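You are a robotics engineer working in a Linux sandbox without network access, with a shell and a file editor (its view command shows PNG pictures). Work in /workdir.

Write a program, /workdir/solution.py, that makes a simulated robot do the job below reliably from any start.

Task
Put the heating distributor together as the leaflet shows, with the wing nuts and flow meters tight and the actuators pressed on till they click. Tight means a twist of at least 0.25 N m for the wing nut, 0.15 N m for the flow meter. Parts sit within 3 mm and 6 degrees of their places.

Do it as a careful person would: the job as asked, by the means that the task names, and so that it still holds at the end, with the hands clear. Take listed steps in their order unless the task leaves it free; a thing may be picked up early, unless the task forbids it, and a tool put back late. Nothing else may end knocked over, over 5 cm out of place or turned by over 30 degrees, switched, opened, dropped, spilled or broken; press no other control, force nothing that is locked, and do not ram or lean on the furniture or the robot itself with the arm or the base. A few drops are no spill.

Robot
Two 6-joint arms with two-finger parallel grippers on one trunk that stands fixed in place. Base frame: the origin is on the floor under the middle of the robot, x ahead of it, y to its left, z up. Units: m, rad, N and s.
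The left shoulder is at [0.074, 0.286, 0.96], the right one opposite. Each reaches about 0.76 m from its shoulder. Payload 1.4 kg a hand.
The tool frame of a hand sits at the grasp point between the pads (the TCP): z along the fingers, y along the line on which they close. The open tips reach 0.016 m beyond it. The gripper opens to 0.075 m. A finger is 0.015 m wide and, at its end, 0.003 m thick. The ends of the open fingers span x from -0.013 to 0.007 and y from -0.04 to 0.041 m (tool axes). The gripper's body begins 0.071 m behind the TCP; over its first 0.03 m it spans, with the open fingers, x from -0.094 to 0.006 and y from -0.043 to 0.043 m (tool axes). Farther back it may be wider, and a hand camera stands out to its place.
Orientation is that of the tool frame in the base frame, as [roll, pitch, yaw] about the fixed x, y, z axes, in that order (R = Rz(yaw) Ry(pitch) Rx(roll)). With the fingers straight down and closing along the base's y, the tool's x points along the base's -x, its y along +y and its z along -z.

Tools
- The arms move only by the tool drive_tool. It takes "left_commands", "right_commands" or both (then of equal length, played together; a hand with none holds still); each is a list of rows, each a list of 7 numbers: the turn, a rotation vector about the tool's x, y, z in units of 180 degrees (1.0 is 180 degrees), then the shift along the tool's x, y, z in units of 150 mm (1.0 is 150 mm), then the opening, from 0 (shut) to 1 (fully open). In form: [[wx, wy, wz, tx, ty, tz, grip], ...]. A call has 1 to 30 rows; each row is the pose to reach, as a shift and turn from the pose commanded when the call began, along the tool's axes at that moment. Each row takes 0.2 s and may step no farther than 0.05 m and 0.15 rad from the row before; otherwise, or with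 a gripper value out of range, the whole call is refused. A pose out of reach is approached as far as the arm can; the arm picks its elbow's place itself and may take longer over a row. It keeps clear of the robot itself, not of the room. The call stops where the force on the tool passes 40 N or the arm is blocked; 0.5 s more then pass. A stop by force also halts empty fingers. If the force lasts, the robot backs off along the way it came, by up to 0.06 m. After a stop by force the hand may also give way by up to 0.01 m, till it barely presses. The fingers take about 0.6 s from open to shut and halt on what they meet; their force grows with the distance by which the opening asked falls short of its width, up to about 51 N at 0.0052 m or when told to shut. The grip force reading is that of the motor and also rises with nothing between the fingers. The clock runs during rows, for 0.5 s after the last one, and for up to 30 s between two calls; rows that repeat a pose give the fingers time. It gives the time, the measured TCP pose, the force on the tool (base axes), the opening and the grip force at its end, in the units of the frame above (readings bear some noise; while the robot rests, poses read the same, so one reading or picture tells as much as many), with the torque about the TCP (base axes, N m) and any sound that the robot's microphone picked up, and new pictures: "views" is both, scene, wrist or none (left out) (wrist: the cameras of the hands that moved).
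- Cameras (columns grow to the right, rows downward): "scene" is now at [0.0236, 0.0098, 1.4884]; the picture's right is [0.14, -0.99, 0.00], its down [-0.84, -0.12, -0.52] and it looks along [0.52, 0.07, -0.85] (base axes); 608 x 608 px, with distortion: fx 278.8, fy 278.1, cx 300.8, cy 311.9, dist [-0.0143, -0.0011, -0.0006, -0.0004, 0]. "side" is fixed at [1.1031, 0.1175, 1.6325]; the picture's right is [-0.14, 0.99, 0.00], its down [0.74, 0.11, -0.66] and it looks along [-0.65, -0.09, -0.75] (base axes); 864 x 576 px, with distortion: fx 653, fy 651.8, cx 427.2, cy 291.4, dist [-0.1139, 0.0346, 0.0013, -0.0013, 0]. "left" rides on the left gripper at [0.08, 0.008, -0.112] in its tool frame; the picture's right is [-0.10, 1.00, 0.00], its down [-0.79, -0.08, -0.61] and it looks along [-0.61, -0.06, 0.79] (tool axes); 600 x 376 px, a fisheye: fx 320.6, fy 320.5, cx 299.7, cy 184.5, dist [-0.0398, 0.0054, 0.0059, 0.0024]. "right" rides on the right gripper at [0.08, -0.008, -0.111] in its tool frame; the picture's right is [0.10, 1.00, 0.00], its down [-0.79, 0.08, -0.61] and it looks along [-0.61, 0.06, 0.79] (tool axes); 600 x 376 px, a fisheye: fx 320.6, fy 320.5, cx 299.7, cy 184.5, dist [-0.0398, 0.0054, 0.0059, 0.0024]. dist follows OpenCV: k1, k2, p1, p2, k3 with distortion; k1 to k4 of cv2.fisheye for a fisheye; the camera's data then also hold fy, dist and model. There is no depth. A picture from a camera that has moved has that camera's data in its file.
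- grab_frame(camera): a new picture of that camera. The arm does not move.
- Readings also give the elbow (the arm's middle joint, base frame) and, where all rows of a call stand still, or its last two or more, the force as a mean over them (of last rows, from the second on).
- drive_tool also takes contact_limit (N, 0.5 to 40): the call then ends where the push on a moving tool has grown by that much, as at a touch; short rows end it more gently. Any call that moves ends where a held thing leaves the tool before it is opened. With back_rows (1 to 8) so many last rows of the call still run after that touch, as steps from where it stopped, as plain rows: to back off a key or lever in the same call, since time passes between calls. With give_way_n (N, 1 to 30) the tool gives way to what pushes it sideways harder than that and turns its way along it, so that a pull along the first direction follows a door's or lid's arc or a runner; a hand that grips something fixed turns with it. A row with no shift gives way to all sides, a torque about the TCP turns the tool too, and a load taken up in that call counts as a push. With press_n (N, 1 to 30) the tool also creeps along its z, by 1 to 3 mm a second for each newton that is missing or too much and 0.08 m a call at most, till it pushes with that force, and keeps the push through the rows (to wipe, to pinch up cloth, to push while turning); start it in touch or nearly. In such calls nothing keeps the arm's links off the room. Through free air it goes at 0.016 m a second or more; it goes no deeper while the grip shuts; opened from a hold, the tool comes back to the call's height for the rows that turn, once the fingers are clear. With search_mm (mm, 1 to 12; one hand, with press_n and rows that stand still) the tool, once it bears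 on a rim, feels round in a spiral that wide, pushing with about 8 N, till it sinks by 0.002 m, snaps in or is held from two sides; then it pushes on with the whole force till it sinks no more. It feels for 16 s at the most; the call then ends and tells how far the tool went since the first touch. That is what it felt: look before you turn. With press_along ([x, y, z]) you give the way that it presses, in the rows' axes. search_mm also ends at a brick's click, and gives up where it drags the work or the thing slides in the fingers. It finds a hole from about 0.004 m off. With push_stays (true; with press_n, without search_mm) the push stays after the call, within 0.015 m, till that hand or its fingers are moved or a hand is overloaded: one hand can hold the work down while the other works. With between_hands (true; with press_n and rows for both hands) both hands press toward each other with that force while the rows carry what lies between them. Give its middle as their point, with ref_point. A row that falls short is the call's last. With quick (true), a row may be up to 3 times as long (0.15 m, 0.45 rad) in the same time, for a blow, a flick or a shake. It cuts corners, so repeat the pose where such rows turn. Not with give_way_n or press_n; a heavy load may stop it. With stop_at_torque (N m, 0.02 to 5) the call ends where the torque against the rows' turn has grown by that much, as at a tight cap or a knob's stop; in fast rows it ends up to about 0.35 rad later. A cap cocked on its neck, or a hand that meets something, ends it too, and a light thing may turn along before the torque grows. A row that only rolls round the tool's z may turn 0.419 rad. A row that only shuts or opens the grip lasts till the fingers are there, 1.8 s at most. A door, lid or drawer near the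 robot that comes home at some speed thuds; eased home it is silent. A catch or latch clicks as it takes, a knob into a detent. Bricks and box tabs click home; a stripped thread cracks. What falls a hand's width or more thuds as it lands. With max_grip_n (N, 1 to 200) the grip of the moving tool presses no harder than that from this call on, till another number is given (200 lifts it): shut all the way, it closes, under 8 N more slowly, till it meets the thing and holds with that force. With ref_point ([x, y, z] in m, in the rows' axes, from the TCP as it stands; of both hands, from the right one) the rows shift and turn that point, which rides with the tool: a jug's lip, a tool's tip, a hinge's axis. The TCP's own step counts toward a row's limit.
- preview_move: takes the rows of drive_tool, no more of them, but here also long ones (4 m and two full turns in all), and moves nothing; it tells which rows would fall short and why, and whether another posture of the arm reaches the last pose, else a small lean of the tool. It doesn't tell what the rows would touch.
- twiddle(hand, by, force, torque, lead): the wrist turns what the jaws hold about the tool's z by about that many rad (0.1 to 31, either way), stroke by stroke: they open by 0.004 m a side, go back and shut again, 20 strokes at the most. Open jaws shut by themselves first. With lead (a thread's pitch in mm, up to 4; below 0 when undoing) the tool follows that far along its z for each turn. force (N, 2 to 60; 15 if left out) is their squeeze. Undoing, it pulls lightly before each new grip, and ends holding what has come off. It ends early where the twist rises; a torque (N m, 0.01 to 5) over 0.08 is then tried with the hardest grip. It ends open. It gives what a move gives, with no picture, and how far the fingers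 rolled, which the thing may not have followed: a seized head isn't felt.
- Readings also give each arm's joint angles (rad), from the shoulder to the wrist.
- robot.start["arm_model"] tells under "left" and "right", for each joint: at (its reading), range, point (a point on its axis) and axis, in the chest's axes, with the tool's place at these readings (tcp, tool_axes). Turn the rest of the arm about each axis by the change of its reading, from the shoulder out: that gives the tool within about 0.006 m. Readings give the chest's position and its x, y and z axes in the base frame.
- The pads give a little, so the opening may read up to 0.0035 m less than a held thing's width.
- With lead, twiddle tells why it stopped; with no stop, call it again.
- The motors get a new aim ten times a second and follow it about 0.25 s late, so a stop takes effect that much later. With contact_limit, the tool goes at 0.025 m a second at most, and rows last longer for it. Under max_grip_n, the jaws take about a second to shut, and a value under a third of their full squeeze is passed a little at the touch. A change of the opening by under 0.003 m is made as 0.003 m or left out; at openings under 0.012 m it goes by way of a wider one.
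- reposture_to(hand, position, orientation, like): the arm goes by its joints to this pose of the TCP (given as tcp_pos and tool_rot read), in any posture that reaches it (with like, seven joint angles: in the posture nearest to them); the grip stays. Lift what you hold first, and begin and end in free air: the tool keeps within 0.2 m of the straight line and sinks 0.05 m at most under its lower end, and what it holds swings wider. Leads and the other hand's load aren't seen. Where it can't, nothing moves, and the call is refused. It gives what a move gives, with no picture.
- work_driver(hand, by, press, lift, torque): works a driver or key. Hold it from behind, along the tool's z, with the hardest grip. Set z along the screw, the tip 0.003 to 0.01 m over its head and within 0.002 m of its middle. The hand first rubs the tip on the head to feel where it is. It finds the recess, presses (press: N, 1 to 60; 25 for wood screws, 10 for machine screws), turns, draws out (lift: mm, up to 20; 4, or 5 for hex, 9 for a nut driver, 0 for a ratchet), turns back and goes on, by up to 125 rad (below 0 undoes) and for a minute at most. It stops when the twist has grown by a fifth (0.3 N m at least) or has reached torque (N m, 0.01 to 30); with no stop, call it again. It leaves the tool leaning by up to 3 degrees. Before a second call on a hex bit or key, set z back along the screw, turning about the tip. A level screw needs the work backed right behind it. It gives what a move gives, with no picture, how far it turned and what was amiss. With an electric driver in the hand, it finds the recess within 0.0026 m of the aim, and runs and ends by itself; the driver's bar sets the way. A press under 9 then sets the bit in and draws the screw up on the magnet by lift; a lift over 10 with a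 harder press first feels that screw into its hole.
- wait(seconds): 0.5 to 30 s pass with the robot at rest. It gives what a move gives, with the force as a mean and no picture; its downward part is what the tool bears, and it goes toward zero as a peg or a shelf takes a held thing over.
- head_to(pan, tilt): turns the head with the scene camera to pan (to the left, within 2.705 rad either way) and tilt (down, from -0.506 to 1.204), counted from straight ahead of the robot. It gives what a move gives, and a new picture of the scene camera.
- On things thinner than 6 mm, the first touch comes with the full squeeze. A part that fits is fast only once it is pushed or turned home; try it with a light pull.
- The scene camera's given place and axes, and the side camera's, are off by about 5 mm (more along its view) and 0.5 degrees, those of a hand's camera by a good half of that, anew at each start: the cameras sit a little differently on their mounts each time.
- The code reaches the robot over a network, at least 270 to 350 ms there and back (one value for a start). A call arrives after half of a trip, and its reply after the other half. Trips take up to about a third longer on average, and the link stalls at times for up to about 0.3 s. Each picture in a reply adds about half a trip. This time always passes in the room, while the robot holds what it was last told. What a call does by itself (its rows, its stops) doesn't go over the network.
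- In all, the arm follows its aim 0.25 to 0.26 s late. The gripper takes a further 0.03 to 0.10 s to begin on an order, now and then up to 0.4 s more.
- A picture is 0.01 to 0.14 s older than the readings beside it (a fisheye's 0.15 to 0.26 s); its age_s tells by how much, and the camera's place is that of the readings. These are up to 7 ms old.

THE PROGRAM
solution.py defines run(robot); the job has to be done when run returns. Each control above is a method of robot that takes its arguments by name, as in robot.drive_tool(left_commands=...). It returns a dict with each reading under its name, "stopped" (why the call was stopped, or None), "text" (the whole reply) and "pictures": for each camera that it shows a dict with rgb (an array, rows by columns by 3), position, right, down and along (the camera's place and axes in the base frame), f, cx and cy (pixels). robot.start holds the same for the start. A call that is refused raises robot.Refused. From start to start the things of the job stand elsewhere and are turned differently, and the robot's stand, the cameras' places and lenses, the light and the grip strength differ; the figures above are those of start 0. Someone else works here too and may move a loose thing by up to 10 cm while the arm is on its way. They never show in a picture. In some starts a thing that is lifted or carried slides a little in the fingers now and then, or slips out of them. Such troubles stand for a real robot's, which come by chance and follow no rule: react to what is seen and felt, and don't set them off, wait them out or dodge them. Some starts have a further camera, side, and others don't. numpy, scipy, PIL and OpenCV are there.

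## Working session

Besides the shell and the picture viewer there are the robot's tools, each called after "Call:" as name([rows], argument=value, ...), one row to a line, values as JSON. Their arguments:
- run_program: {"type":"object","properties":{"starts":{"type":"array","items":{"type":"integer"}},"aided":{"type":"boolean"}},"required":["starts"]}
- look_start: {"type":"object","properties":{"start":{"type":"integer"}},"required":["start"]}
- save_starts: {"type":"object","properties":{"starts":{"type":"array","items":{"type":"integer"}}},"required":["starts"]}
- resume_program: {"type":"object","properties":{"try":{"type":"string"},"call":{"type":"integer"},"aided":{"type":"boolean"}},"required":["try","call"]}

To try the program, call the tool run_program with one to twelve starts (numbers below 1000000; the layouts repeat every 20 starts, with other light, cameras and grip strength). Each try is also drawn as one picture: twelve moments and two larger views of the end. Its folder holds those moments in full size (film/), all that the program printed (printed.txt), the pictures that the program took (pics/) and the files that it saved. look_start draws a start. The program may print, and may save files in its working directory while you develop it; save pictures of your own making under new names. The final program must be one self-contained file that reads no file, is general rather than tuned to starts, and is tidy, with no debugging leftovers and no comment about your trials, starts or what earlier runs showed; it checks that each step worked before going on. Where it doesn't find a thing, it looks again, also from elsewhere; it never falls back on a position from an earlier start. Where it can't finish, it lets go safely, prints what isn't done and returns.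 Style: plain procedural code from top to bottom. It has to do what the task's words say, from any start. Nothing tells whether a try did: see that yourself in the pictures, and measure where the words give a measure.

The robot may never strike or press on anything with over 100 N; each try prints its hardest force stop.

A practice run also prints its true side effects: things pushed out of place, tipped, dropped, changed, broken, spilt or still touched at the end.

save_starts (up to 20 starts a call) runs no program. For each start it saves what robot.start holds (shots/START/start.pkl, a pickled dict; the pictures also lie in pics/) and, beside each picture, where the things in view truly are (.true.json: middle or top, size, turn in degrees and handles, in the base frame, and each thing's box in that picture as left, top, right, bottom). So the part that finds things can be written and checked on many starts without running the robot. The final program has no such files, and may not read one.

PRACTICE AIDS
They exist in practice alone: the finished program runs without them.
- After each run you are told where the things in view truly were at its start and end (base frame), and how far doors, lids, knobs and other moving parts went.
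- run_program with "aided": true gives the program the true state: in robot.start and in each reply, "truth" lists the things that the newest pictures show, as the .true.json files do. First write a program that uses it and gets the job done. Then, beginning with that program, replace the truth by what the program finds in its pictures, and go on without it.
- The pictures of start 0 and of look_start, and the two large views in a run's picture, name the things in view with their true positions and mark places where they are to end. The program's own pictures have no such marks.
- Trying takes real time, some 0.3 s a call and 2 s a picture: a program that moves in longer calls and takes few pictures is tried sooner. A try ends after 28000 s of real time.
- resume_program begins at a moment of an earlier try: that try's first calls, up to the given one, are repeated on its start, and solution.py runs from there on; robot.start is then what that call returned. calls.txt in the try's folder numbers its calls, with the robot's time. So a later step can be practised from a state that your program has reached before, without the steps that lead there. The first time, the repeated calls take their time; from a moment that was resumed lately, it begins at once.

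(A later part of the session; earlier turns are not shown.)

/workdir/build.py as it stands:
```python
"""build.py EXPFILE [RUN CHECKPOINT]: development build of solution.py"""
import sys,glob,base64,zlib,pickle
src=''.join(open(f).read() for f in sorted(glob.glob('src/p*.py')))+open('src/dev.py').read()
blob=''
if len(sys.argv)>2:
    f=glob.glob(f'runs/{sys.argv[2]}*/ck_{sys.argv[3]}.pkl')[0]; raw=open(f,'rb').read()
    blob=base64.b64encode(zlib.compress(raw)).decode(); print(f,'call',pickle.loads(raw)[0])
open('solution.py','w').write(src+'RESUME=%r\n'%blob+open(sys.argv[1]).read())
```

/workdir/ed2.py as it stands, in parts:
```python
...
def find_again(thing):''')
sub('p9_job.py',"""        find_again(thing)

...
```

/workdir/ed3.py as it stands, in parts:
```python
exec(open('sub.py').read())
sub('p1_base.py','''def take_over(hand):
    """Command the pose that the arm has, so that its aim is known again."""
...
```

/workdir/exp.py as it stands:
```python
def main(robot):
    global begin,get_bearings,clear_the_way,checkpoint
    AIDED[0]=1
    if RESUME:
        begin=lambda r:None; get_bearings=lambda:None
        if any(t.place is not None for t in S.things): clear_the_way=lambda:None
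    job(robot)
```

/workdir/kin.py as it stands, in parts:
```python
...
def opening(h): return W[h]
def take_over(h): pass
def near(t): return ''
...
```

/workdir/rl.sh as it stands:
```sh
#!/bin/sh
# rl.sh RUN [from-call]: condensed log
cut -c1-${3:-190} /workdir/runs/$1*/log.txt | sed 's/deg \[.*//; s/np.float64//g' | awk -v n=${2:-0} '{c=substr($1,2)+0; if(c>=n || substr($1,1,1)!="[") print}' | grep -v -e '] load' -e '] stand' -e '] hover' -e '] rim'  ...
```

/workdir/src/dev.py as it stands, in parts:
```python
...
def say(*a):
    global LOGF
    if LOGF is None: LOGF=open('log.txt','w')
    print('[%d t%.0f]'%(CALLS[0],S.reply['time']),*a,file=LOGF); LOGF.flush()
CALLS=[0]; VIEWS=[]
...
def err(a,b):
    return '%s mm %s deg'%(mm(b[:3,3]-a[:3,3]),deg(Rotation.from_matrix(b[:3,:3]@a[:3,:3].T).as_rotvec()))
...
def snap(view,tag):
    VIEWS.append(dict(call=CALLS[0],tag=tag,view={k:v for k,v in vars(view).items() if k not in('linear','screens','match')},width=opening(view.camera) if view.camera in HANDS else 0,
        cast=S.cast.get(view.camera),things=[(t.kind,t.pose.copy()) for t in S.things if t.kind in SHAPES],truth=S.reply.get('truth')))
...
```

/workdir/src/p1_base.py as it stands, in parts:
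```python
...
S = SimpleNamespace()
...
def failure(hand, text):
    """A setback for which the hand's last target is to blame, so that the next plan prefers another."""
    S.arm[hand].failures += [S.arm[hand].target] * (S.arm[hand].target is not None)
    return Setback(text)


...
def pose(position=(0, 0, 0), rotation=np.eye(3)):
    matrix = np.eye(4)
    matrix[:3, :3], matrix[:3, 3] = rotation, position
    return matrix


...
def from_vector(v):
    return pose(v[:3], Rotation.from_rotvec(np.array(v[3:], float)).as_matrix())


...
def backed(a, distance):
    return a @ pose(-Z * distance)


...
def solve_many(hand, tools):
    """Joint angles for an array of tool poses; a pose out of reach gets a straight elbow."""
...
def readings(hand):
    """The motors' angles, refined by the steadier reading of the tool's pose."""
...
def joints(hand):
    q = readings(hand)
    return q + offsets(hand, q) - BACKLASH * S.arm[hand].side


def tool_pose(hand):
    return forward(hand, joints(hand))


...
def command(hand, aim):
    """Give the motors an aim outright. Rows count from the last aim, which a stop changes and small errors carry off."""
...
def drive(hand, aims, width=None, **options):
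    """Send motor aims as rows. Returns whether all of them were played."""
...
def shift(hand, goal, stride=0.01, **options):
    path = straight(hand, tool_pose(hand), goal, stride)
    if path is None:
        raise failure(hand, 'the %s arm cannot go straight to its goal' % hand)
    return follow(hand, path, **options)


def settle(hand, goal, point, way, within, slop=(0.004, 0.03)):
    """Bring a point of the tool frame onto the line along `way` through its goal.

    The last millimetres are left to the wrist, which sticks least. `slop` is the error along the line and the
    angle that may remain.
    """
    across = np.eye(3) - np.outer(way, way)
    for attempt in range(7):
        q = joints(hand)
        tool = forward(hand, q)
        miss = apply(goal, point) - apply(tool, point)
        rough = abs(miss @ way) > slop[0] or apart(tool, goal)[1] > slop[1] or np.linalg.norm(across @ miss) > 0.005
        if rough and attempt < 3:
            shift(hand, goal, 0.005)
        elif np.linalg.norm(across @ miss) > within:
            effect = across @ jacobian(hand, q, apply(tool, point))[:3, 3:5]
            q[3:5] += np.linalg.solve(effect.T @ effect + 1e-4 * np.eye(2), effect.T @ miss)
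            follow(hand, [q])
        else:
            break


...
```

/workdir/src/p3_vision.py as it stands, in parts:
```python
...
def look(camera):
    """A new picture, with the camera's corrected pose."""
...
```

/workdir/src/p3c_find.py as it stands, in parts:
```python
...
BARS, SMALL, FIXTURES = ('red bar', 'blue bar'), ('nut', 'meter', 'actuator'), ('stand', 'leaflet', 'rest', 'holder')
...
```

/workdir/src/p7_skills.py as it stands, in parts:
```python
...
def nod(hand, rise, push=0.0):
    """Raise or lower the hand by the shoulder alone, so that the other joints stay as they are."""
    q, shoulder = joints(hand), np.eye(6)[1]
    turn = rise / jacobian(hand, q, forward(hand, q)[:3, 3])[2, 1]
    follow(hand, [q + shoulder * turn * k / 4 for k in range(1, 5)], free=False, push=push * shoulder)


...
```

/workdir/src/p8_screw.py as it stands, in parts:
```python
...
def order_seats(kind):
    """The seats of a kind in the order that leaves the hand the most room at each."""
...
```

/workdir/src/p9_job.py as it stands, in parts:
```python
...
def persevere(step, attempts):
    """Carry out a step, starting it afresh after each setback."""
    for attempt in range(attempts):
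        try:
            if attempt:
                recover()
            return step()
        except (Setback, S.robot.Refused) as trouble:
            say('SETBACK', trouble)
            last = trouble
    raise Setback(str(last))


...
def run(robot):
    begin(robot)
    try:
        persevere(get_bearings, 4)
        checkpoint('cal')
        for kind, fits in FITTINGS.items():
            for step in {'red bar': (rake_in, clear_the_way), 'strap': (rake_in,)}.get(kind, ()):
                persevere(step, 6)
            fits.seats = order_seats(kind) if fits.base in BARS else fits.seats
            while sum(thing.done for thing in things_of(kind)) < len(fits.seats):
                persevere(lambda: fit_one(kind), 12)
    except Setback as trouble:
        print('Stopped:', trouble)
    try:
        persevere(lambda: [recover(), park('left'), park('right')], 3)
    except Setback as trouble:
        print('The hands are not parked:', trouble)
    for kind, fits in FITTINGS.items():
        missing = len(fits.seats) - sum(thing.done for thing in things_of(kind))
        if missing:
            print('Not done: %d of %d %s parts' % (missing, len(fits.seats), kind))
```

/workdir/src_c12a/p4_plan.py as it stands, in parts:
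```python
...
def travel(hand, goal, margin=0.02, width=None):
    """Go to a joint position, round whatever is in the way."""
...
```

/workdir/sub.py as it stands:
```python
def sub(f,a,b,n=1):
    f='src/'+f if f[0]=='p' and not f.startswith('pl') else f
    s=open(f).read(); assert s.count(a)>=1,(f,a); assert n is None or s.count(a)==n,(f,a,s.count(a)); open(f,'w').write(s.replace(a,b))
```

```bash
cd /workdir && ./rl.sh 047_start316 325 230 | head -40; cat exp_drift.py
```

```text
[325 t800]   lower 1 -1.8 [-9.0, -1.9, 2.2]
[325 t800] at grasp [-0.9  0.4 -3. ] mm [ 0.2  1.9 -0.3] deg
[326 t805] closed 0.0106 6.9 ([-6.5, -1.0, 0.2], [-0.02, 0.01, -0.01])
[327 t807] SETBACK the fingers missed the nut
[331 t814] locate nut 0.71 0.72 69 3 [6.6 7.6 2.1] mm [  0.3   1.3 -25. ] deg
[331 t814] plan nut right 2  0.041 NT posture 3 40/77 ([0.689, -0.236, 0.748], -123.0, 90)
[333 t818] track nut 0.86 0.56 56 shown 0.64 3 [ 0.7  0.4 -0.6] mm [-0.7 -1.1 -1.6] deg
[341 t830] track nut 0.55 0.65 61 shown 1.00 3 [ 1.2  0.2 -0.4] mm [ 0.2  0.2 -0.6] deg
[348 t843]    >> drive_tool {} stopped in row 3 (right hand): the force on the tool passed its limit at 40 N (the readings are from after the stop); the commanded pose is now the measured one | stops so far: 5, the hardest at 40 N
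[350 t846] track nut 0.80 0.59 82 shown 0.57 3 [11.4  2.2  2.8] mm [-0.5 -0.5 -1.8] deg
[350 t846] SETBACK the nut does not lie as expected
[353 t853] locate nut 0.61 0.72 61 3 [-4.8 -1.8 -4.8] mm [0.5 0.7 1.9] deg
[353 t853] plan nut right 2  0.041 NT posture 3 40/78 ([0.689, -0.236, 0.748], -123.0, 90)
[355 t858] track nut 0.82 0.62 55 shown 1.00 3 [-3.9 -0.4 -1.4] mm [-0.  -0.4 -0.6] deg
[358 t862] track nut 0.00 0.46 0 shown 0.00 3 [0. 0. 0.] mm [0. 0. 0.] deg
[364 t871] track nut 0.00 0.28 0 shown 0.00 3 [0. 0. 0.] mm [0. 0. 0.] deg
[365 t874]   lower 1 1.5 [-7.1, -0.4, 4.5]
[365 t874] at grasp [ 1.6 -0.3  1.5] mm [ 0.4 -0.2 -0.3] deg
[366 t877] closed 0.0399 6.4 ([10.5, 2.9, 0.8], [-0.04, 0.2, -0.02])
[367 t879] NT held 0.0399 ([0.692, -0.234, 0.783], -127.0, 90)
[371 t896]   lower 1 1.6 [-1.4, -1.2, 3.0]
[374 t901] laid ([0.403, -0.02, 0.751], 59.0, 0)
[376 t907] locate nut 0.80 0.68 90 1 [4.2 1.3 0. ] mm [ 0.  -0.1 -1.4] deg
[376 t907] locate strap 0.83 0.84 129 0 [ 3.9 -5.2 -3.9] mm [-0.4  0.   0.4] deg
def probe(h,tag):
    q0=np.array([0.5*(1 if h=='left' else -1),.7,1.0,.6,0,0]); R=[]
    for s in(1,-1):
        drive(h,[q0+s*.12,q0+s*.08,q0+s*.04,q0,q0,q0]); R.append(readings(h))
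    m=np.mean(R,0); say('PROBE',tag,h,(1000*(m-q0)).round(),err(as_read(h,q0),as_read(h,m)))
def main(robot):
    begin(robot); S.clutter=np.ones(GROUND.shape[:2])
    h='right'; follow('left',sweep(joints('left'),PARKED['left'],.035)); a=S.arm[h]
    q0=np.array([-.5,.3,1.3,.6,0,0]); follow(h,sweep(joints(h),q0,.035)); probe(h,'start'); probe(h,'again')
    command(h,a.aim); probe(h,'resync')
    rng=np.random.default_rng(1)
    for k in range(25): follow(h,sweep(joints(h),q0+rng.uniform(-1,1,6)*[.4,.25,.3,.5,.6,1.8],.05))
    probe(h,'moves'); command(h,a.aim); probe(h,'resync')
    for k in range(30): set_jaws(h,.03*(k%2),25)
    probe(h,'jaws'); command(h,a.aim); probe(h,'resync')
    for k in range(40): follow(h,[joints(h)+rng.normal(0,.01,6)])
    probe(h,'small'); command(h,a.aim); probe(h,'resync')
    for k in range(16): follow(h,sweep(joints(h),np.array([-.5,.9,.55,.6,0,0])+rng.uniform(-1,1,6)*[.1,.05,.05,.1,.8,1.2],.05))
    probe(h,'far'); command(h,a.aim); probe(h,'resync')
```

```bash
cd /workdir && cat > exp_316.py <<'EOF'
def main(robot):
    global follow
    h='right'; real=follow; a=S.arm[h]
    def follow(hand,path,*x,**k):
        r=real(hand,path,*x,**k)
        if hand==h: say('F',len(path),'miss',(1000*(joints(h)-path[-1])).round(),'aim-read',(1000*(a.aim-readings(h))).round(),'q',joints(h).round(2),err(goal,tool_pose(h)),S.reply[h+'_ft_force'],'lag',(1000*a.lag[:,1:4]).round().tolist())
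        return r
    goal=from_vector([0.68668,-0.23298,0.75717,0.651,2.36865,-0.25009])
    for rep in range(3):
        travel(h,solve_many(h,backed(goal,.04)),width=.052)
        for d,w in((.018,.002),(0,.001),(0,.0006)):
            v=look(h); snap(v,'s'); say('stage',d)
            settle(h,backed(goal,d),.01*Z,goal[:3,2],w,(.002+d/5,.04))
        v=look('scene'); snap(v,'s')
        nod(h,.04)
        goal=pose((.001,0,0))@goal
EOF
python3 build.py exp_316.py 047_start316 cal; sed -n 333,349p runs/047_start316/calls.txt | cut -c1-220
```

```text
runs/047_start316/ck_cal.pkl call 55
333 818.5 s grab_frame
334 821.3 s drive_tool
335 823.1 s drive_tool
336 824.7 s drive_tool
337 826.1 s drive_tool
338 827.5 s drive_tool
339 828.9 s drive_tool
340 830.5 s drive_tool
341 830.8 s grab_frame
342 835.0 s drive_tool
343 837.0 s drive_tool
344 838.6 s drive_tool
345 840.0 s drive_tool
346 841.6 s drive_tool
347 843.2 s drive_tool
348 845.0 s drive_tool
349 846.0 s reposture_to
```

Call:
resume_program(try="047_start316", call=55, aided=true)

```text
start 316: the program ran to its end; ended at 219 s after 32 calls; force stops 0; side effects: none; picture: runs/052_start316/film.png
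truly, at the start (base frame, m): distributor stand middle [0.64, 0.13, 0.793], turned 84.0 degrees; red flow bar middle [0.526, 0.398, 0.788], turned -17.0 degrees; blue return bar middle [0.552, 0.482, 0.788], turned -17.0 degrees; clamp strap middle [0.401, 0.18, 0.747], turned 1.0 degrees; clamp strap middle [0.455, 0.037, 0.747], turned 3.0 degrees; wing nut middle [0.434, -0.194, 0.748], turned -4.0 degrees; wing nut middle [0.761, -0.217, 0.748], turned -93.0 degrees; flow meter middle [0.493, -0.326, 0.753], turned 137.0 degrees; valve actuator middle [0.433, -0.121, 0.76], turned 30.0 degrees; flow meter middle [0.51, 0.081, 0.753], turned 138.0 degrees; valve actuator middle [0.619, -0.206, 0.76], turned -84.0 degrees; flow meter middle [0.402, -0.265, 0.753], turned 161.0 degrees; valve actuator middle [0.437, -0.349, 0.76], turned -178.0 degrees; meter holder middle [0.545, -0.18, 0.751], turned -90.0 degrees; thumb screw middle [0.45, -0.445, 0.762], turned -90.0 degrees; thumb screw middle [0.45, -0.487, 0.762], turned -90.0 degrees
truly, at the end (base frame, m): distributor stand middle [0.64, 0.13, 0.793], turned 84.0 degrees; red flow bar middle [0.526, 0.398, 0.788], turned -17.0 degrees; blue return bar middle [0.552, 0.482, 0.788], turned -17.0 degrees; clamp strap middle [0.401, 0.18, 0.747], turned 1.0 degrees; clamp strap middle [0.455, 0.037, 0.747], turned 3.0 degrees; wing nut middle [0.434, -0.194, 0.748], turned -4.0 degrees; wing nut middle [0.702, -0.291, 0.747], turned -100.0 degrees; flow meter middle [0.493, -0.326, 0.753], turned 137.0 degrees; valve actuator middle [0.433, -0.121, 0.76], turned 30.0 degrees; flow meter middle [0.51, 0.081, 0.753], turned 138.0 degrees; valve actuator middle [0.619, -0.206, 0.76], turned -84.0 degrees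; flow meter middle [0.402, -0.265, 0.753], turned 161.0 degrees; valve actuator middle [0.437, -0.349, 0.76], turned -178.0 degrees; meter holder middle [0.545, -0.18, 0.751], turned -90.0 degrees; fuse board cover middle [0.617, -0.535, 0.763], turned -90.0 degrees; thumb screw middle [0.45, -0.445, 0.762], turned -90.0 degrees
```

```bash
cd /workdir && cut -c1-260 runs/052_start316/log.txt | head -50
```

```text
[58 t183] F 24 miss [ 0. -1. -6.  1. -4. -3.] aim-read [  5.  27. -17. -19.  14.  10.] q [0.23 1.16 0.91 0.55 0.46 0.63] [-20.6  14.4  32.8] mm [ 0.2 -0.2  0.2] deg [-10.4, -2.9, 1.3] lag [[-22.0, -20.0, -19.0], [26.0, 15.0, 13.0]]
[59 t183] stage 0.018
[60 t185] F 5 miss [-1. -9. 14. -9.  0.  6.] aim-read [ -6.  35. -34.  23.  -8. -10.] q [0.21 1.24 0.82 0.55 0.46 0.62] [-10.    5.7  15. ] mm [ 0.2 -0.3 -0.3] deg [-12.1, -3.1, 1.7] lag [[-22.0, -26.0, -19.0], [30.0, 15.0, 16.0]]
[61 t185] stage 0
[62 t188] F 4 miss [ 2. -1. -3.  0.  4.  5.] aim-read [ -8.  30. -23.  17. -12. -11.] q [0.2  1.33 0.69 0.58 0.45 0.61] [0.9 1.1 1.7] mm [ 0.  -0.3 -0.2] deg [-12.5, -2.3, 1.4] lag [[-22.0, -25.0, -19.0], [30.0, 15.0, 16.0]]
[63 t189] F 1 miss [ 0.  2. -3.  3.  0.  0.] aim-read [-2.  2. -2. 14. 11. -1.] q [0.2  1.33 0.68 0.59 0.46 0.61] [-1.1  0.4  0.3] mm [-0.2  0.2 -0.3] deg [-4.5, -1.6, 0.2] lag [[-22.0, -25.0, -19.0], [30.0, 15.0, 15.0]]
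[64 t189] stage 0
[65 t191] F 1 miss [ 0.  0. -0.  1. -1.  0.] aim-read [ -1.   4.  -4. -20.   2.   0.] q [0.2  1.33 0.68 0.59 0.46 0.61] [-0.6  0.4  0.7] mm [-0.2  0.1 -0.3] deg [-4.7, -1.2, 0.9] lag [[-22.0, -25.0, -20.0], [30.0, 15.0, 15.0]]
[67 t194] F 4 miss [0. 7. 4. 2. 0. 0.] aim-read [ -1. -29.  -9.  -6.   1.   0.] q [0.2  1.27 0.69 0.59 0.46 0.61] [ 8.9  2.4 35.4] mm [ 0.4 -3.  -0.3] deg [5.7, 1.3, -1.7] lag [[-22.0, -25.0, -20.0], [30.0, 15.0, 15.0]]
[68 t196] F 4 miss [-3. 16.  0. -1. -4.  0.] aim-read [  8. -38.  15. -18.  16.   8.] q [0.22 1.18 0.9  0.55 0.46 0.63] [-24.3  11.6  21.4] mm [ 0.   0.9 -0.1] deg [11.0, 2.5, -1.7] lag [[-29.0, -25.0, -19.0], [30.0, 15.0, 15.0]]
[69 t196] stage 0.018
[70 t198] F 4 miss [ 0.  0. -6.  3.  2.  0.] aim-read [ -7.  30. -18.  13. -11.  -8.] q [0.21 1.25 0.79 0.56 0.46 0.62] [-8.8  6.  15.5] mm [-0.  -0.2 -0.1] deg [-12.5, -3.0, 1.3] lag [[-29.0, -22.0, -19.0], [30.0, 15.0, 14.0]]
[71 t198] stage 0
[72 t201] F 4 miss [ 1.  3. -0. -7.  0. -4.] aim-read [ -8.  27. -22.  22. -10.  -4.] q [0.2  1.34 0.67 0.58 0.45 0.6 ] [ 0.9  0.5 -0.9] mm [-0.1 -0.2  0.2] deg [-10.0, -1.2, 1.2] lag [[-29.0, -22.0, -19.0], [29.0, 15.0, 17.0]]
[73 t201] stage 0
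[74 t202] F 1 miss [ 0. -0.  1.  2. -5.  0.] aim-read [-2.  3. -5. 15. 18. -1.] q [0.2  1.34 0.67 0.58 0.45 0.6 ] [-0.1  0.3 -1.3] mm [-0.1  0.1  0.2] deg [-2.0, 0.0, 1.8] lag [[-29.0, -22.0, -19.0], [29.0, 15.0, 16.0]]
[75 t204] F 1 miss [ 0.  0. -2. -5. -1.  0.] aim-read [ -1.  -1.  -1. -14.  16.   1.] q [0.2  1.34 0.67 0.58 0.45 0.6 ] [2.1 0.1 0.3] mm [-0.2 -0.5  0.1] deg [1.0, 0.0, -0.2] lag [[-29.0, -22.0, -17.0], [29.0, 15.0, 16.0]]
[76 t205] F 1 miss [ 0. -0. -0. -3.  2.  1.] aim-read [-1.  0. -4. 19.  1. -0.] q [0.2  1.34 0.67 0.58 0.46 0.6 ] [ 1.  -0.3 -0.2] mm [-0.3 -0.3  0. ] deg [0.7, 1.0, -0.4] lag [[-29.0, -22.0, -17.0], [29.0, 15.0, 17.0]]
[77 t207] F 1 miss [ 0.  2. -6.  5.  1.  0.] aim-read [ -2.  -3.   3.  13. -14.   2.] q [0.2  1.34 0.67 0.59 0.46 0.6 ] [ 0.6 -0.4 -0. ] mm [-0.4 -0.1  0. ] deg [9.6, 2.5, 0.9] lag [[-29.0, -22.0, -17.0], [29.0, 15.0, 15.0]]
[79 t209] F 4 miss [ 0.  6.  9. -2.  0. -0.] aim-read [ -1. -34. -13.   3.   2.   2.] q [0.2  1.28 0.67 0.59 0.46 0.6 ] [ 9.9  1.6 34. ] mm [ 0.2 -3.1  0. ] deg [5.0, 2.1, -1.9] lag [[-29.0, -22.0, -17.0], [29.0, 15.0, 15.0]]
[80 t211] F 4 miss [ -0.  -1.  24. -15.   2.  -4.] aim-read [  7. -28.  -9.  -1.  13.  12.] q [0.23 1.17 0.91 0.54 0.47 0.63] [-25.1  12.   24.7] mm [-0.3  0.5  0.1] deg [11.4, 1.8, -2.0] lag [[-28.0, -22.0, -11.0], [29.0, 7.0, 15.0]]
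[81 t211] stage 0.018
[82 t214] F 4 miss [ 0.  1. -9. 12.  2.  4.] aim-read [ -8.  28. -13.   4. -13. -10.] q [0.21 1.26 0.77 0.58 0.46 0.62] [-10.3   6.1  15. ] mm [-0.   0.1 -0.2] deg [-10.4, -2.0, 0.8] lag [[-28.0, -19.0, -11.0], [28.0, 7.0, 10.0]]
[83 t214] stage 0
[84 t216] F 4 miss [ -1.   7. -12.   4.  -3.  -1.] aim-read [-6. 21. -7.  7. -9. -7.] q [0.19 1.35 0.64 0.6  0.45 0.6 ] [ 0.8 -0.1 -0.8] mm [0.1 0.  0.1] deg [-10.9, -3.3, 1.0] lag [[-28.0, -14.0, -11.0], [25.0, 7.0, 9.0]]
[85 t216] stage 0
[87 t219] F 4 miss [  0.  15. -18.   9.   0.   0.] aim-read [ -2. -43.  14. -10.   1.  -0.] q [0.19 1.3  0.63 0.61 0.45 0.6 ] [12.5  2.4 35.6] mm [ 0.8 -3.4  0.1] deg [8.7, 1.5, -1.8] lag [[-28.0, -14.0, -11.0], [25.0, 7.0, 9.0]]
```

```bash
cd /workdir && python3 - <<'EOF'
exec(open('sub.py').read())
sub('p1_base.py',"""            shift(hand, goal, 0.005)
        elif np.linalg""","""            shift(hand, goal, 0.005)
        elif np.linalg.norm(across @ miss) > 0.007 or abs(miss @ way) > slop[0] + 0.009:
            raise failure(hand, 'the %s arm does not get to its goal' % hand)
        elif np.linalg""")
sub('p9_job.py','''    """Carry out a step, starting it afresh after each setback."""''','''    """Carry out a step, starting it afresh after each setback, refused call or failed computation."""''')
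sub('p9_job.py',"""        except (Setback, S.robot.Refused) as trouble:
            say('SETBACK', trouble)
""","""        except Exception as trouble:
            say('SETBACK', trouble, '' if isinstance(trouble, Setback) else 'EXC ' + traceback.format_exc()[-900:])
""")
sub('p9_job.py',"""            fits.seats = order_seats(kind) if fits.base in BARS else fits.seats
""","""            fits.seats = persevere(lambda: order_seats(kind), 1) if fits.base in BARS else fits.seats
""")
s=open('kin.py').read()
s=s.replace("def take_over(h): pass","def command(h,a): pass\ndef drive(h,aims,**k): CALLS[0]+=1; S.snapped=True")
open('kin.py','w').write(s)
EOF
grep -n "say\b" final.py | head; ./kin.sh 150 70
```

```text
4:lines=[l for l in src.split('\n') if not re.match(r'\s*(say|snap|checkpoint)\(',l)]
layout 0 {}
  [0 3s] aside strap left False [0.37 0.22 0.74]
  end 843 calls 43 s
layout 2 {}
  [0 2s] aside actuator left False [ 0.3738 -0.1     0.7601]
  [19 3s] aside nut right True [ 0.5747 -0.0692  0.7483]
  end 878 calls 48 s
layout 4 {}
  [0 4s] aside meter right True [ 0.594  -0.2323  0.7531]
  [15 6s] aside meter left True [0.5823 0.324  0.7531]
  end 827 calls 45 s
layout 6 {'holder': 0}
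  [0 4s] aside meter left True [0.368  0.02   0.7531]
  end 814 calls 42 s
layout 8 {}
  [31 3s] rake actuator [-89.8   6.6  -0. ] [-1.5  0.1 -3.4] mm [ 0.   0.4 -0. ] deg
  [45 5s] aside strap left False [0.43 0.18 0.74]
  [62 6s] aside actuator right False [ 0.52   -0.4863  0.7601]
  [79 8s] aside meter right True [ 0.522  -0.34    0.7531]
  end 867 calls 40 s
layout 10 {}
  [0 1s] aside meter left False [ 0.324  -0.1677  0.7531]
  [19 4s] aside actuator left True [ 0.5427 -0.0731  0.7601]
  end 828 calls 45 s
layout 12 {}
  [0 1s] aside nut left False [0.34   0.2894 0.7483]
  [17 2s] aside actuator left False [0.3137 0.38   0.7601]
  end 833 calls 50 s
layout 14 {'holder': 0}
  [0 2s] aside meter left False [ 0.398  -0.1     0.7531]
  end 850 calls 43 s
layout 16 {}
  [14 1s] rake nut [-82.3 -36.5  -0. ] [-1.8 -0.  -3.3] mm [-0.   0.5  0. ] deg
  [26 3s] aside meter left False [0.428  0.18   0.7531]
  end 868 calls 34 s
layout 18 {'holder': 0}
  end 818 calls 32 s
layout 1 {'holder': 0}
  end 784 calls 47 s
layout 3 {'holder': 0}
  [0 3s] aside meter right True [ 0.55   -0.052   0.7531]
  end 839 calls 42 s
layout 5 {}
  [0 1s] aside meter left False [0.28   0.388  0.7531]
  [16 4s] aside meter right True [0.2523 0.044  0.7531]
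  [36 4s] aside nut left False [0.4547 0.0108 0.7483]
  [54 6s] aside strap left False [0.28 0.54 0.74]
  end 904 calls 57 s
layout 7 {}
  [13 2s] rake nut [-75.6 -48.8  -0. ] [-1.7  0.  -3.3] mm [0.  0.5 0. ] deg
  [27 4s] aside strap left False [0.43 0.26 0.74]
  [45 6s] aside meter right True [ 0.428  -0.02    0.7531]
  [61 7s] aside actuator right True [ 0.5537 -0.34    0.7601]
  end 922 calls 37 s
layout 9 {}
  [0 2s] aside meter right False [ 0.4    -0.372   0.7531]
  [16 3s] aside actuator right True [ 0.5931 -0.1573  0.7601]
  [31 5s] aside meter left True [0.402  0.06   0.7531]
  end 840 calls 41 s
layout 11 {'holder': 0}
  end 786 calls 38 s
layout 13 {'holder': 0}
  end 787 calls 42 s
layout 15 {}
  [0 2s] aside meter right False [ 0.578  -0.26    0.7531]
  end 875 calls 39 s
layout 17 {'holder': 0}
  end 837 calls 42 s
layout 19 {}
  [14 3s] rake actuator [-89.8   6.2  -0. ] [-1.6 -0.2 -3.4] mm [-0.1  0.5 -0. ] deg
```

```bash
cd /workdir && tail -3 t2.txt | cut -c1-100; rm -rf src_c13a && cp -r src src_c13a && python3 build.py exp.py
```

```text
  [808 37s] plan actuator right 2  0.04 [ 0.  5. 27.]  50/88 -> 50/88 [ 0.43   -0.0063  0.7601] 9.0
  [827 37s] plan actuator left 1  0.04 [-0.  4. 39.]  55/93 -> 35/4 [0.535 0.16  0.825] 4.3
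  end 853 calls 38 s
```

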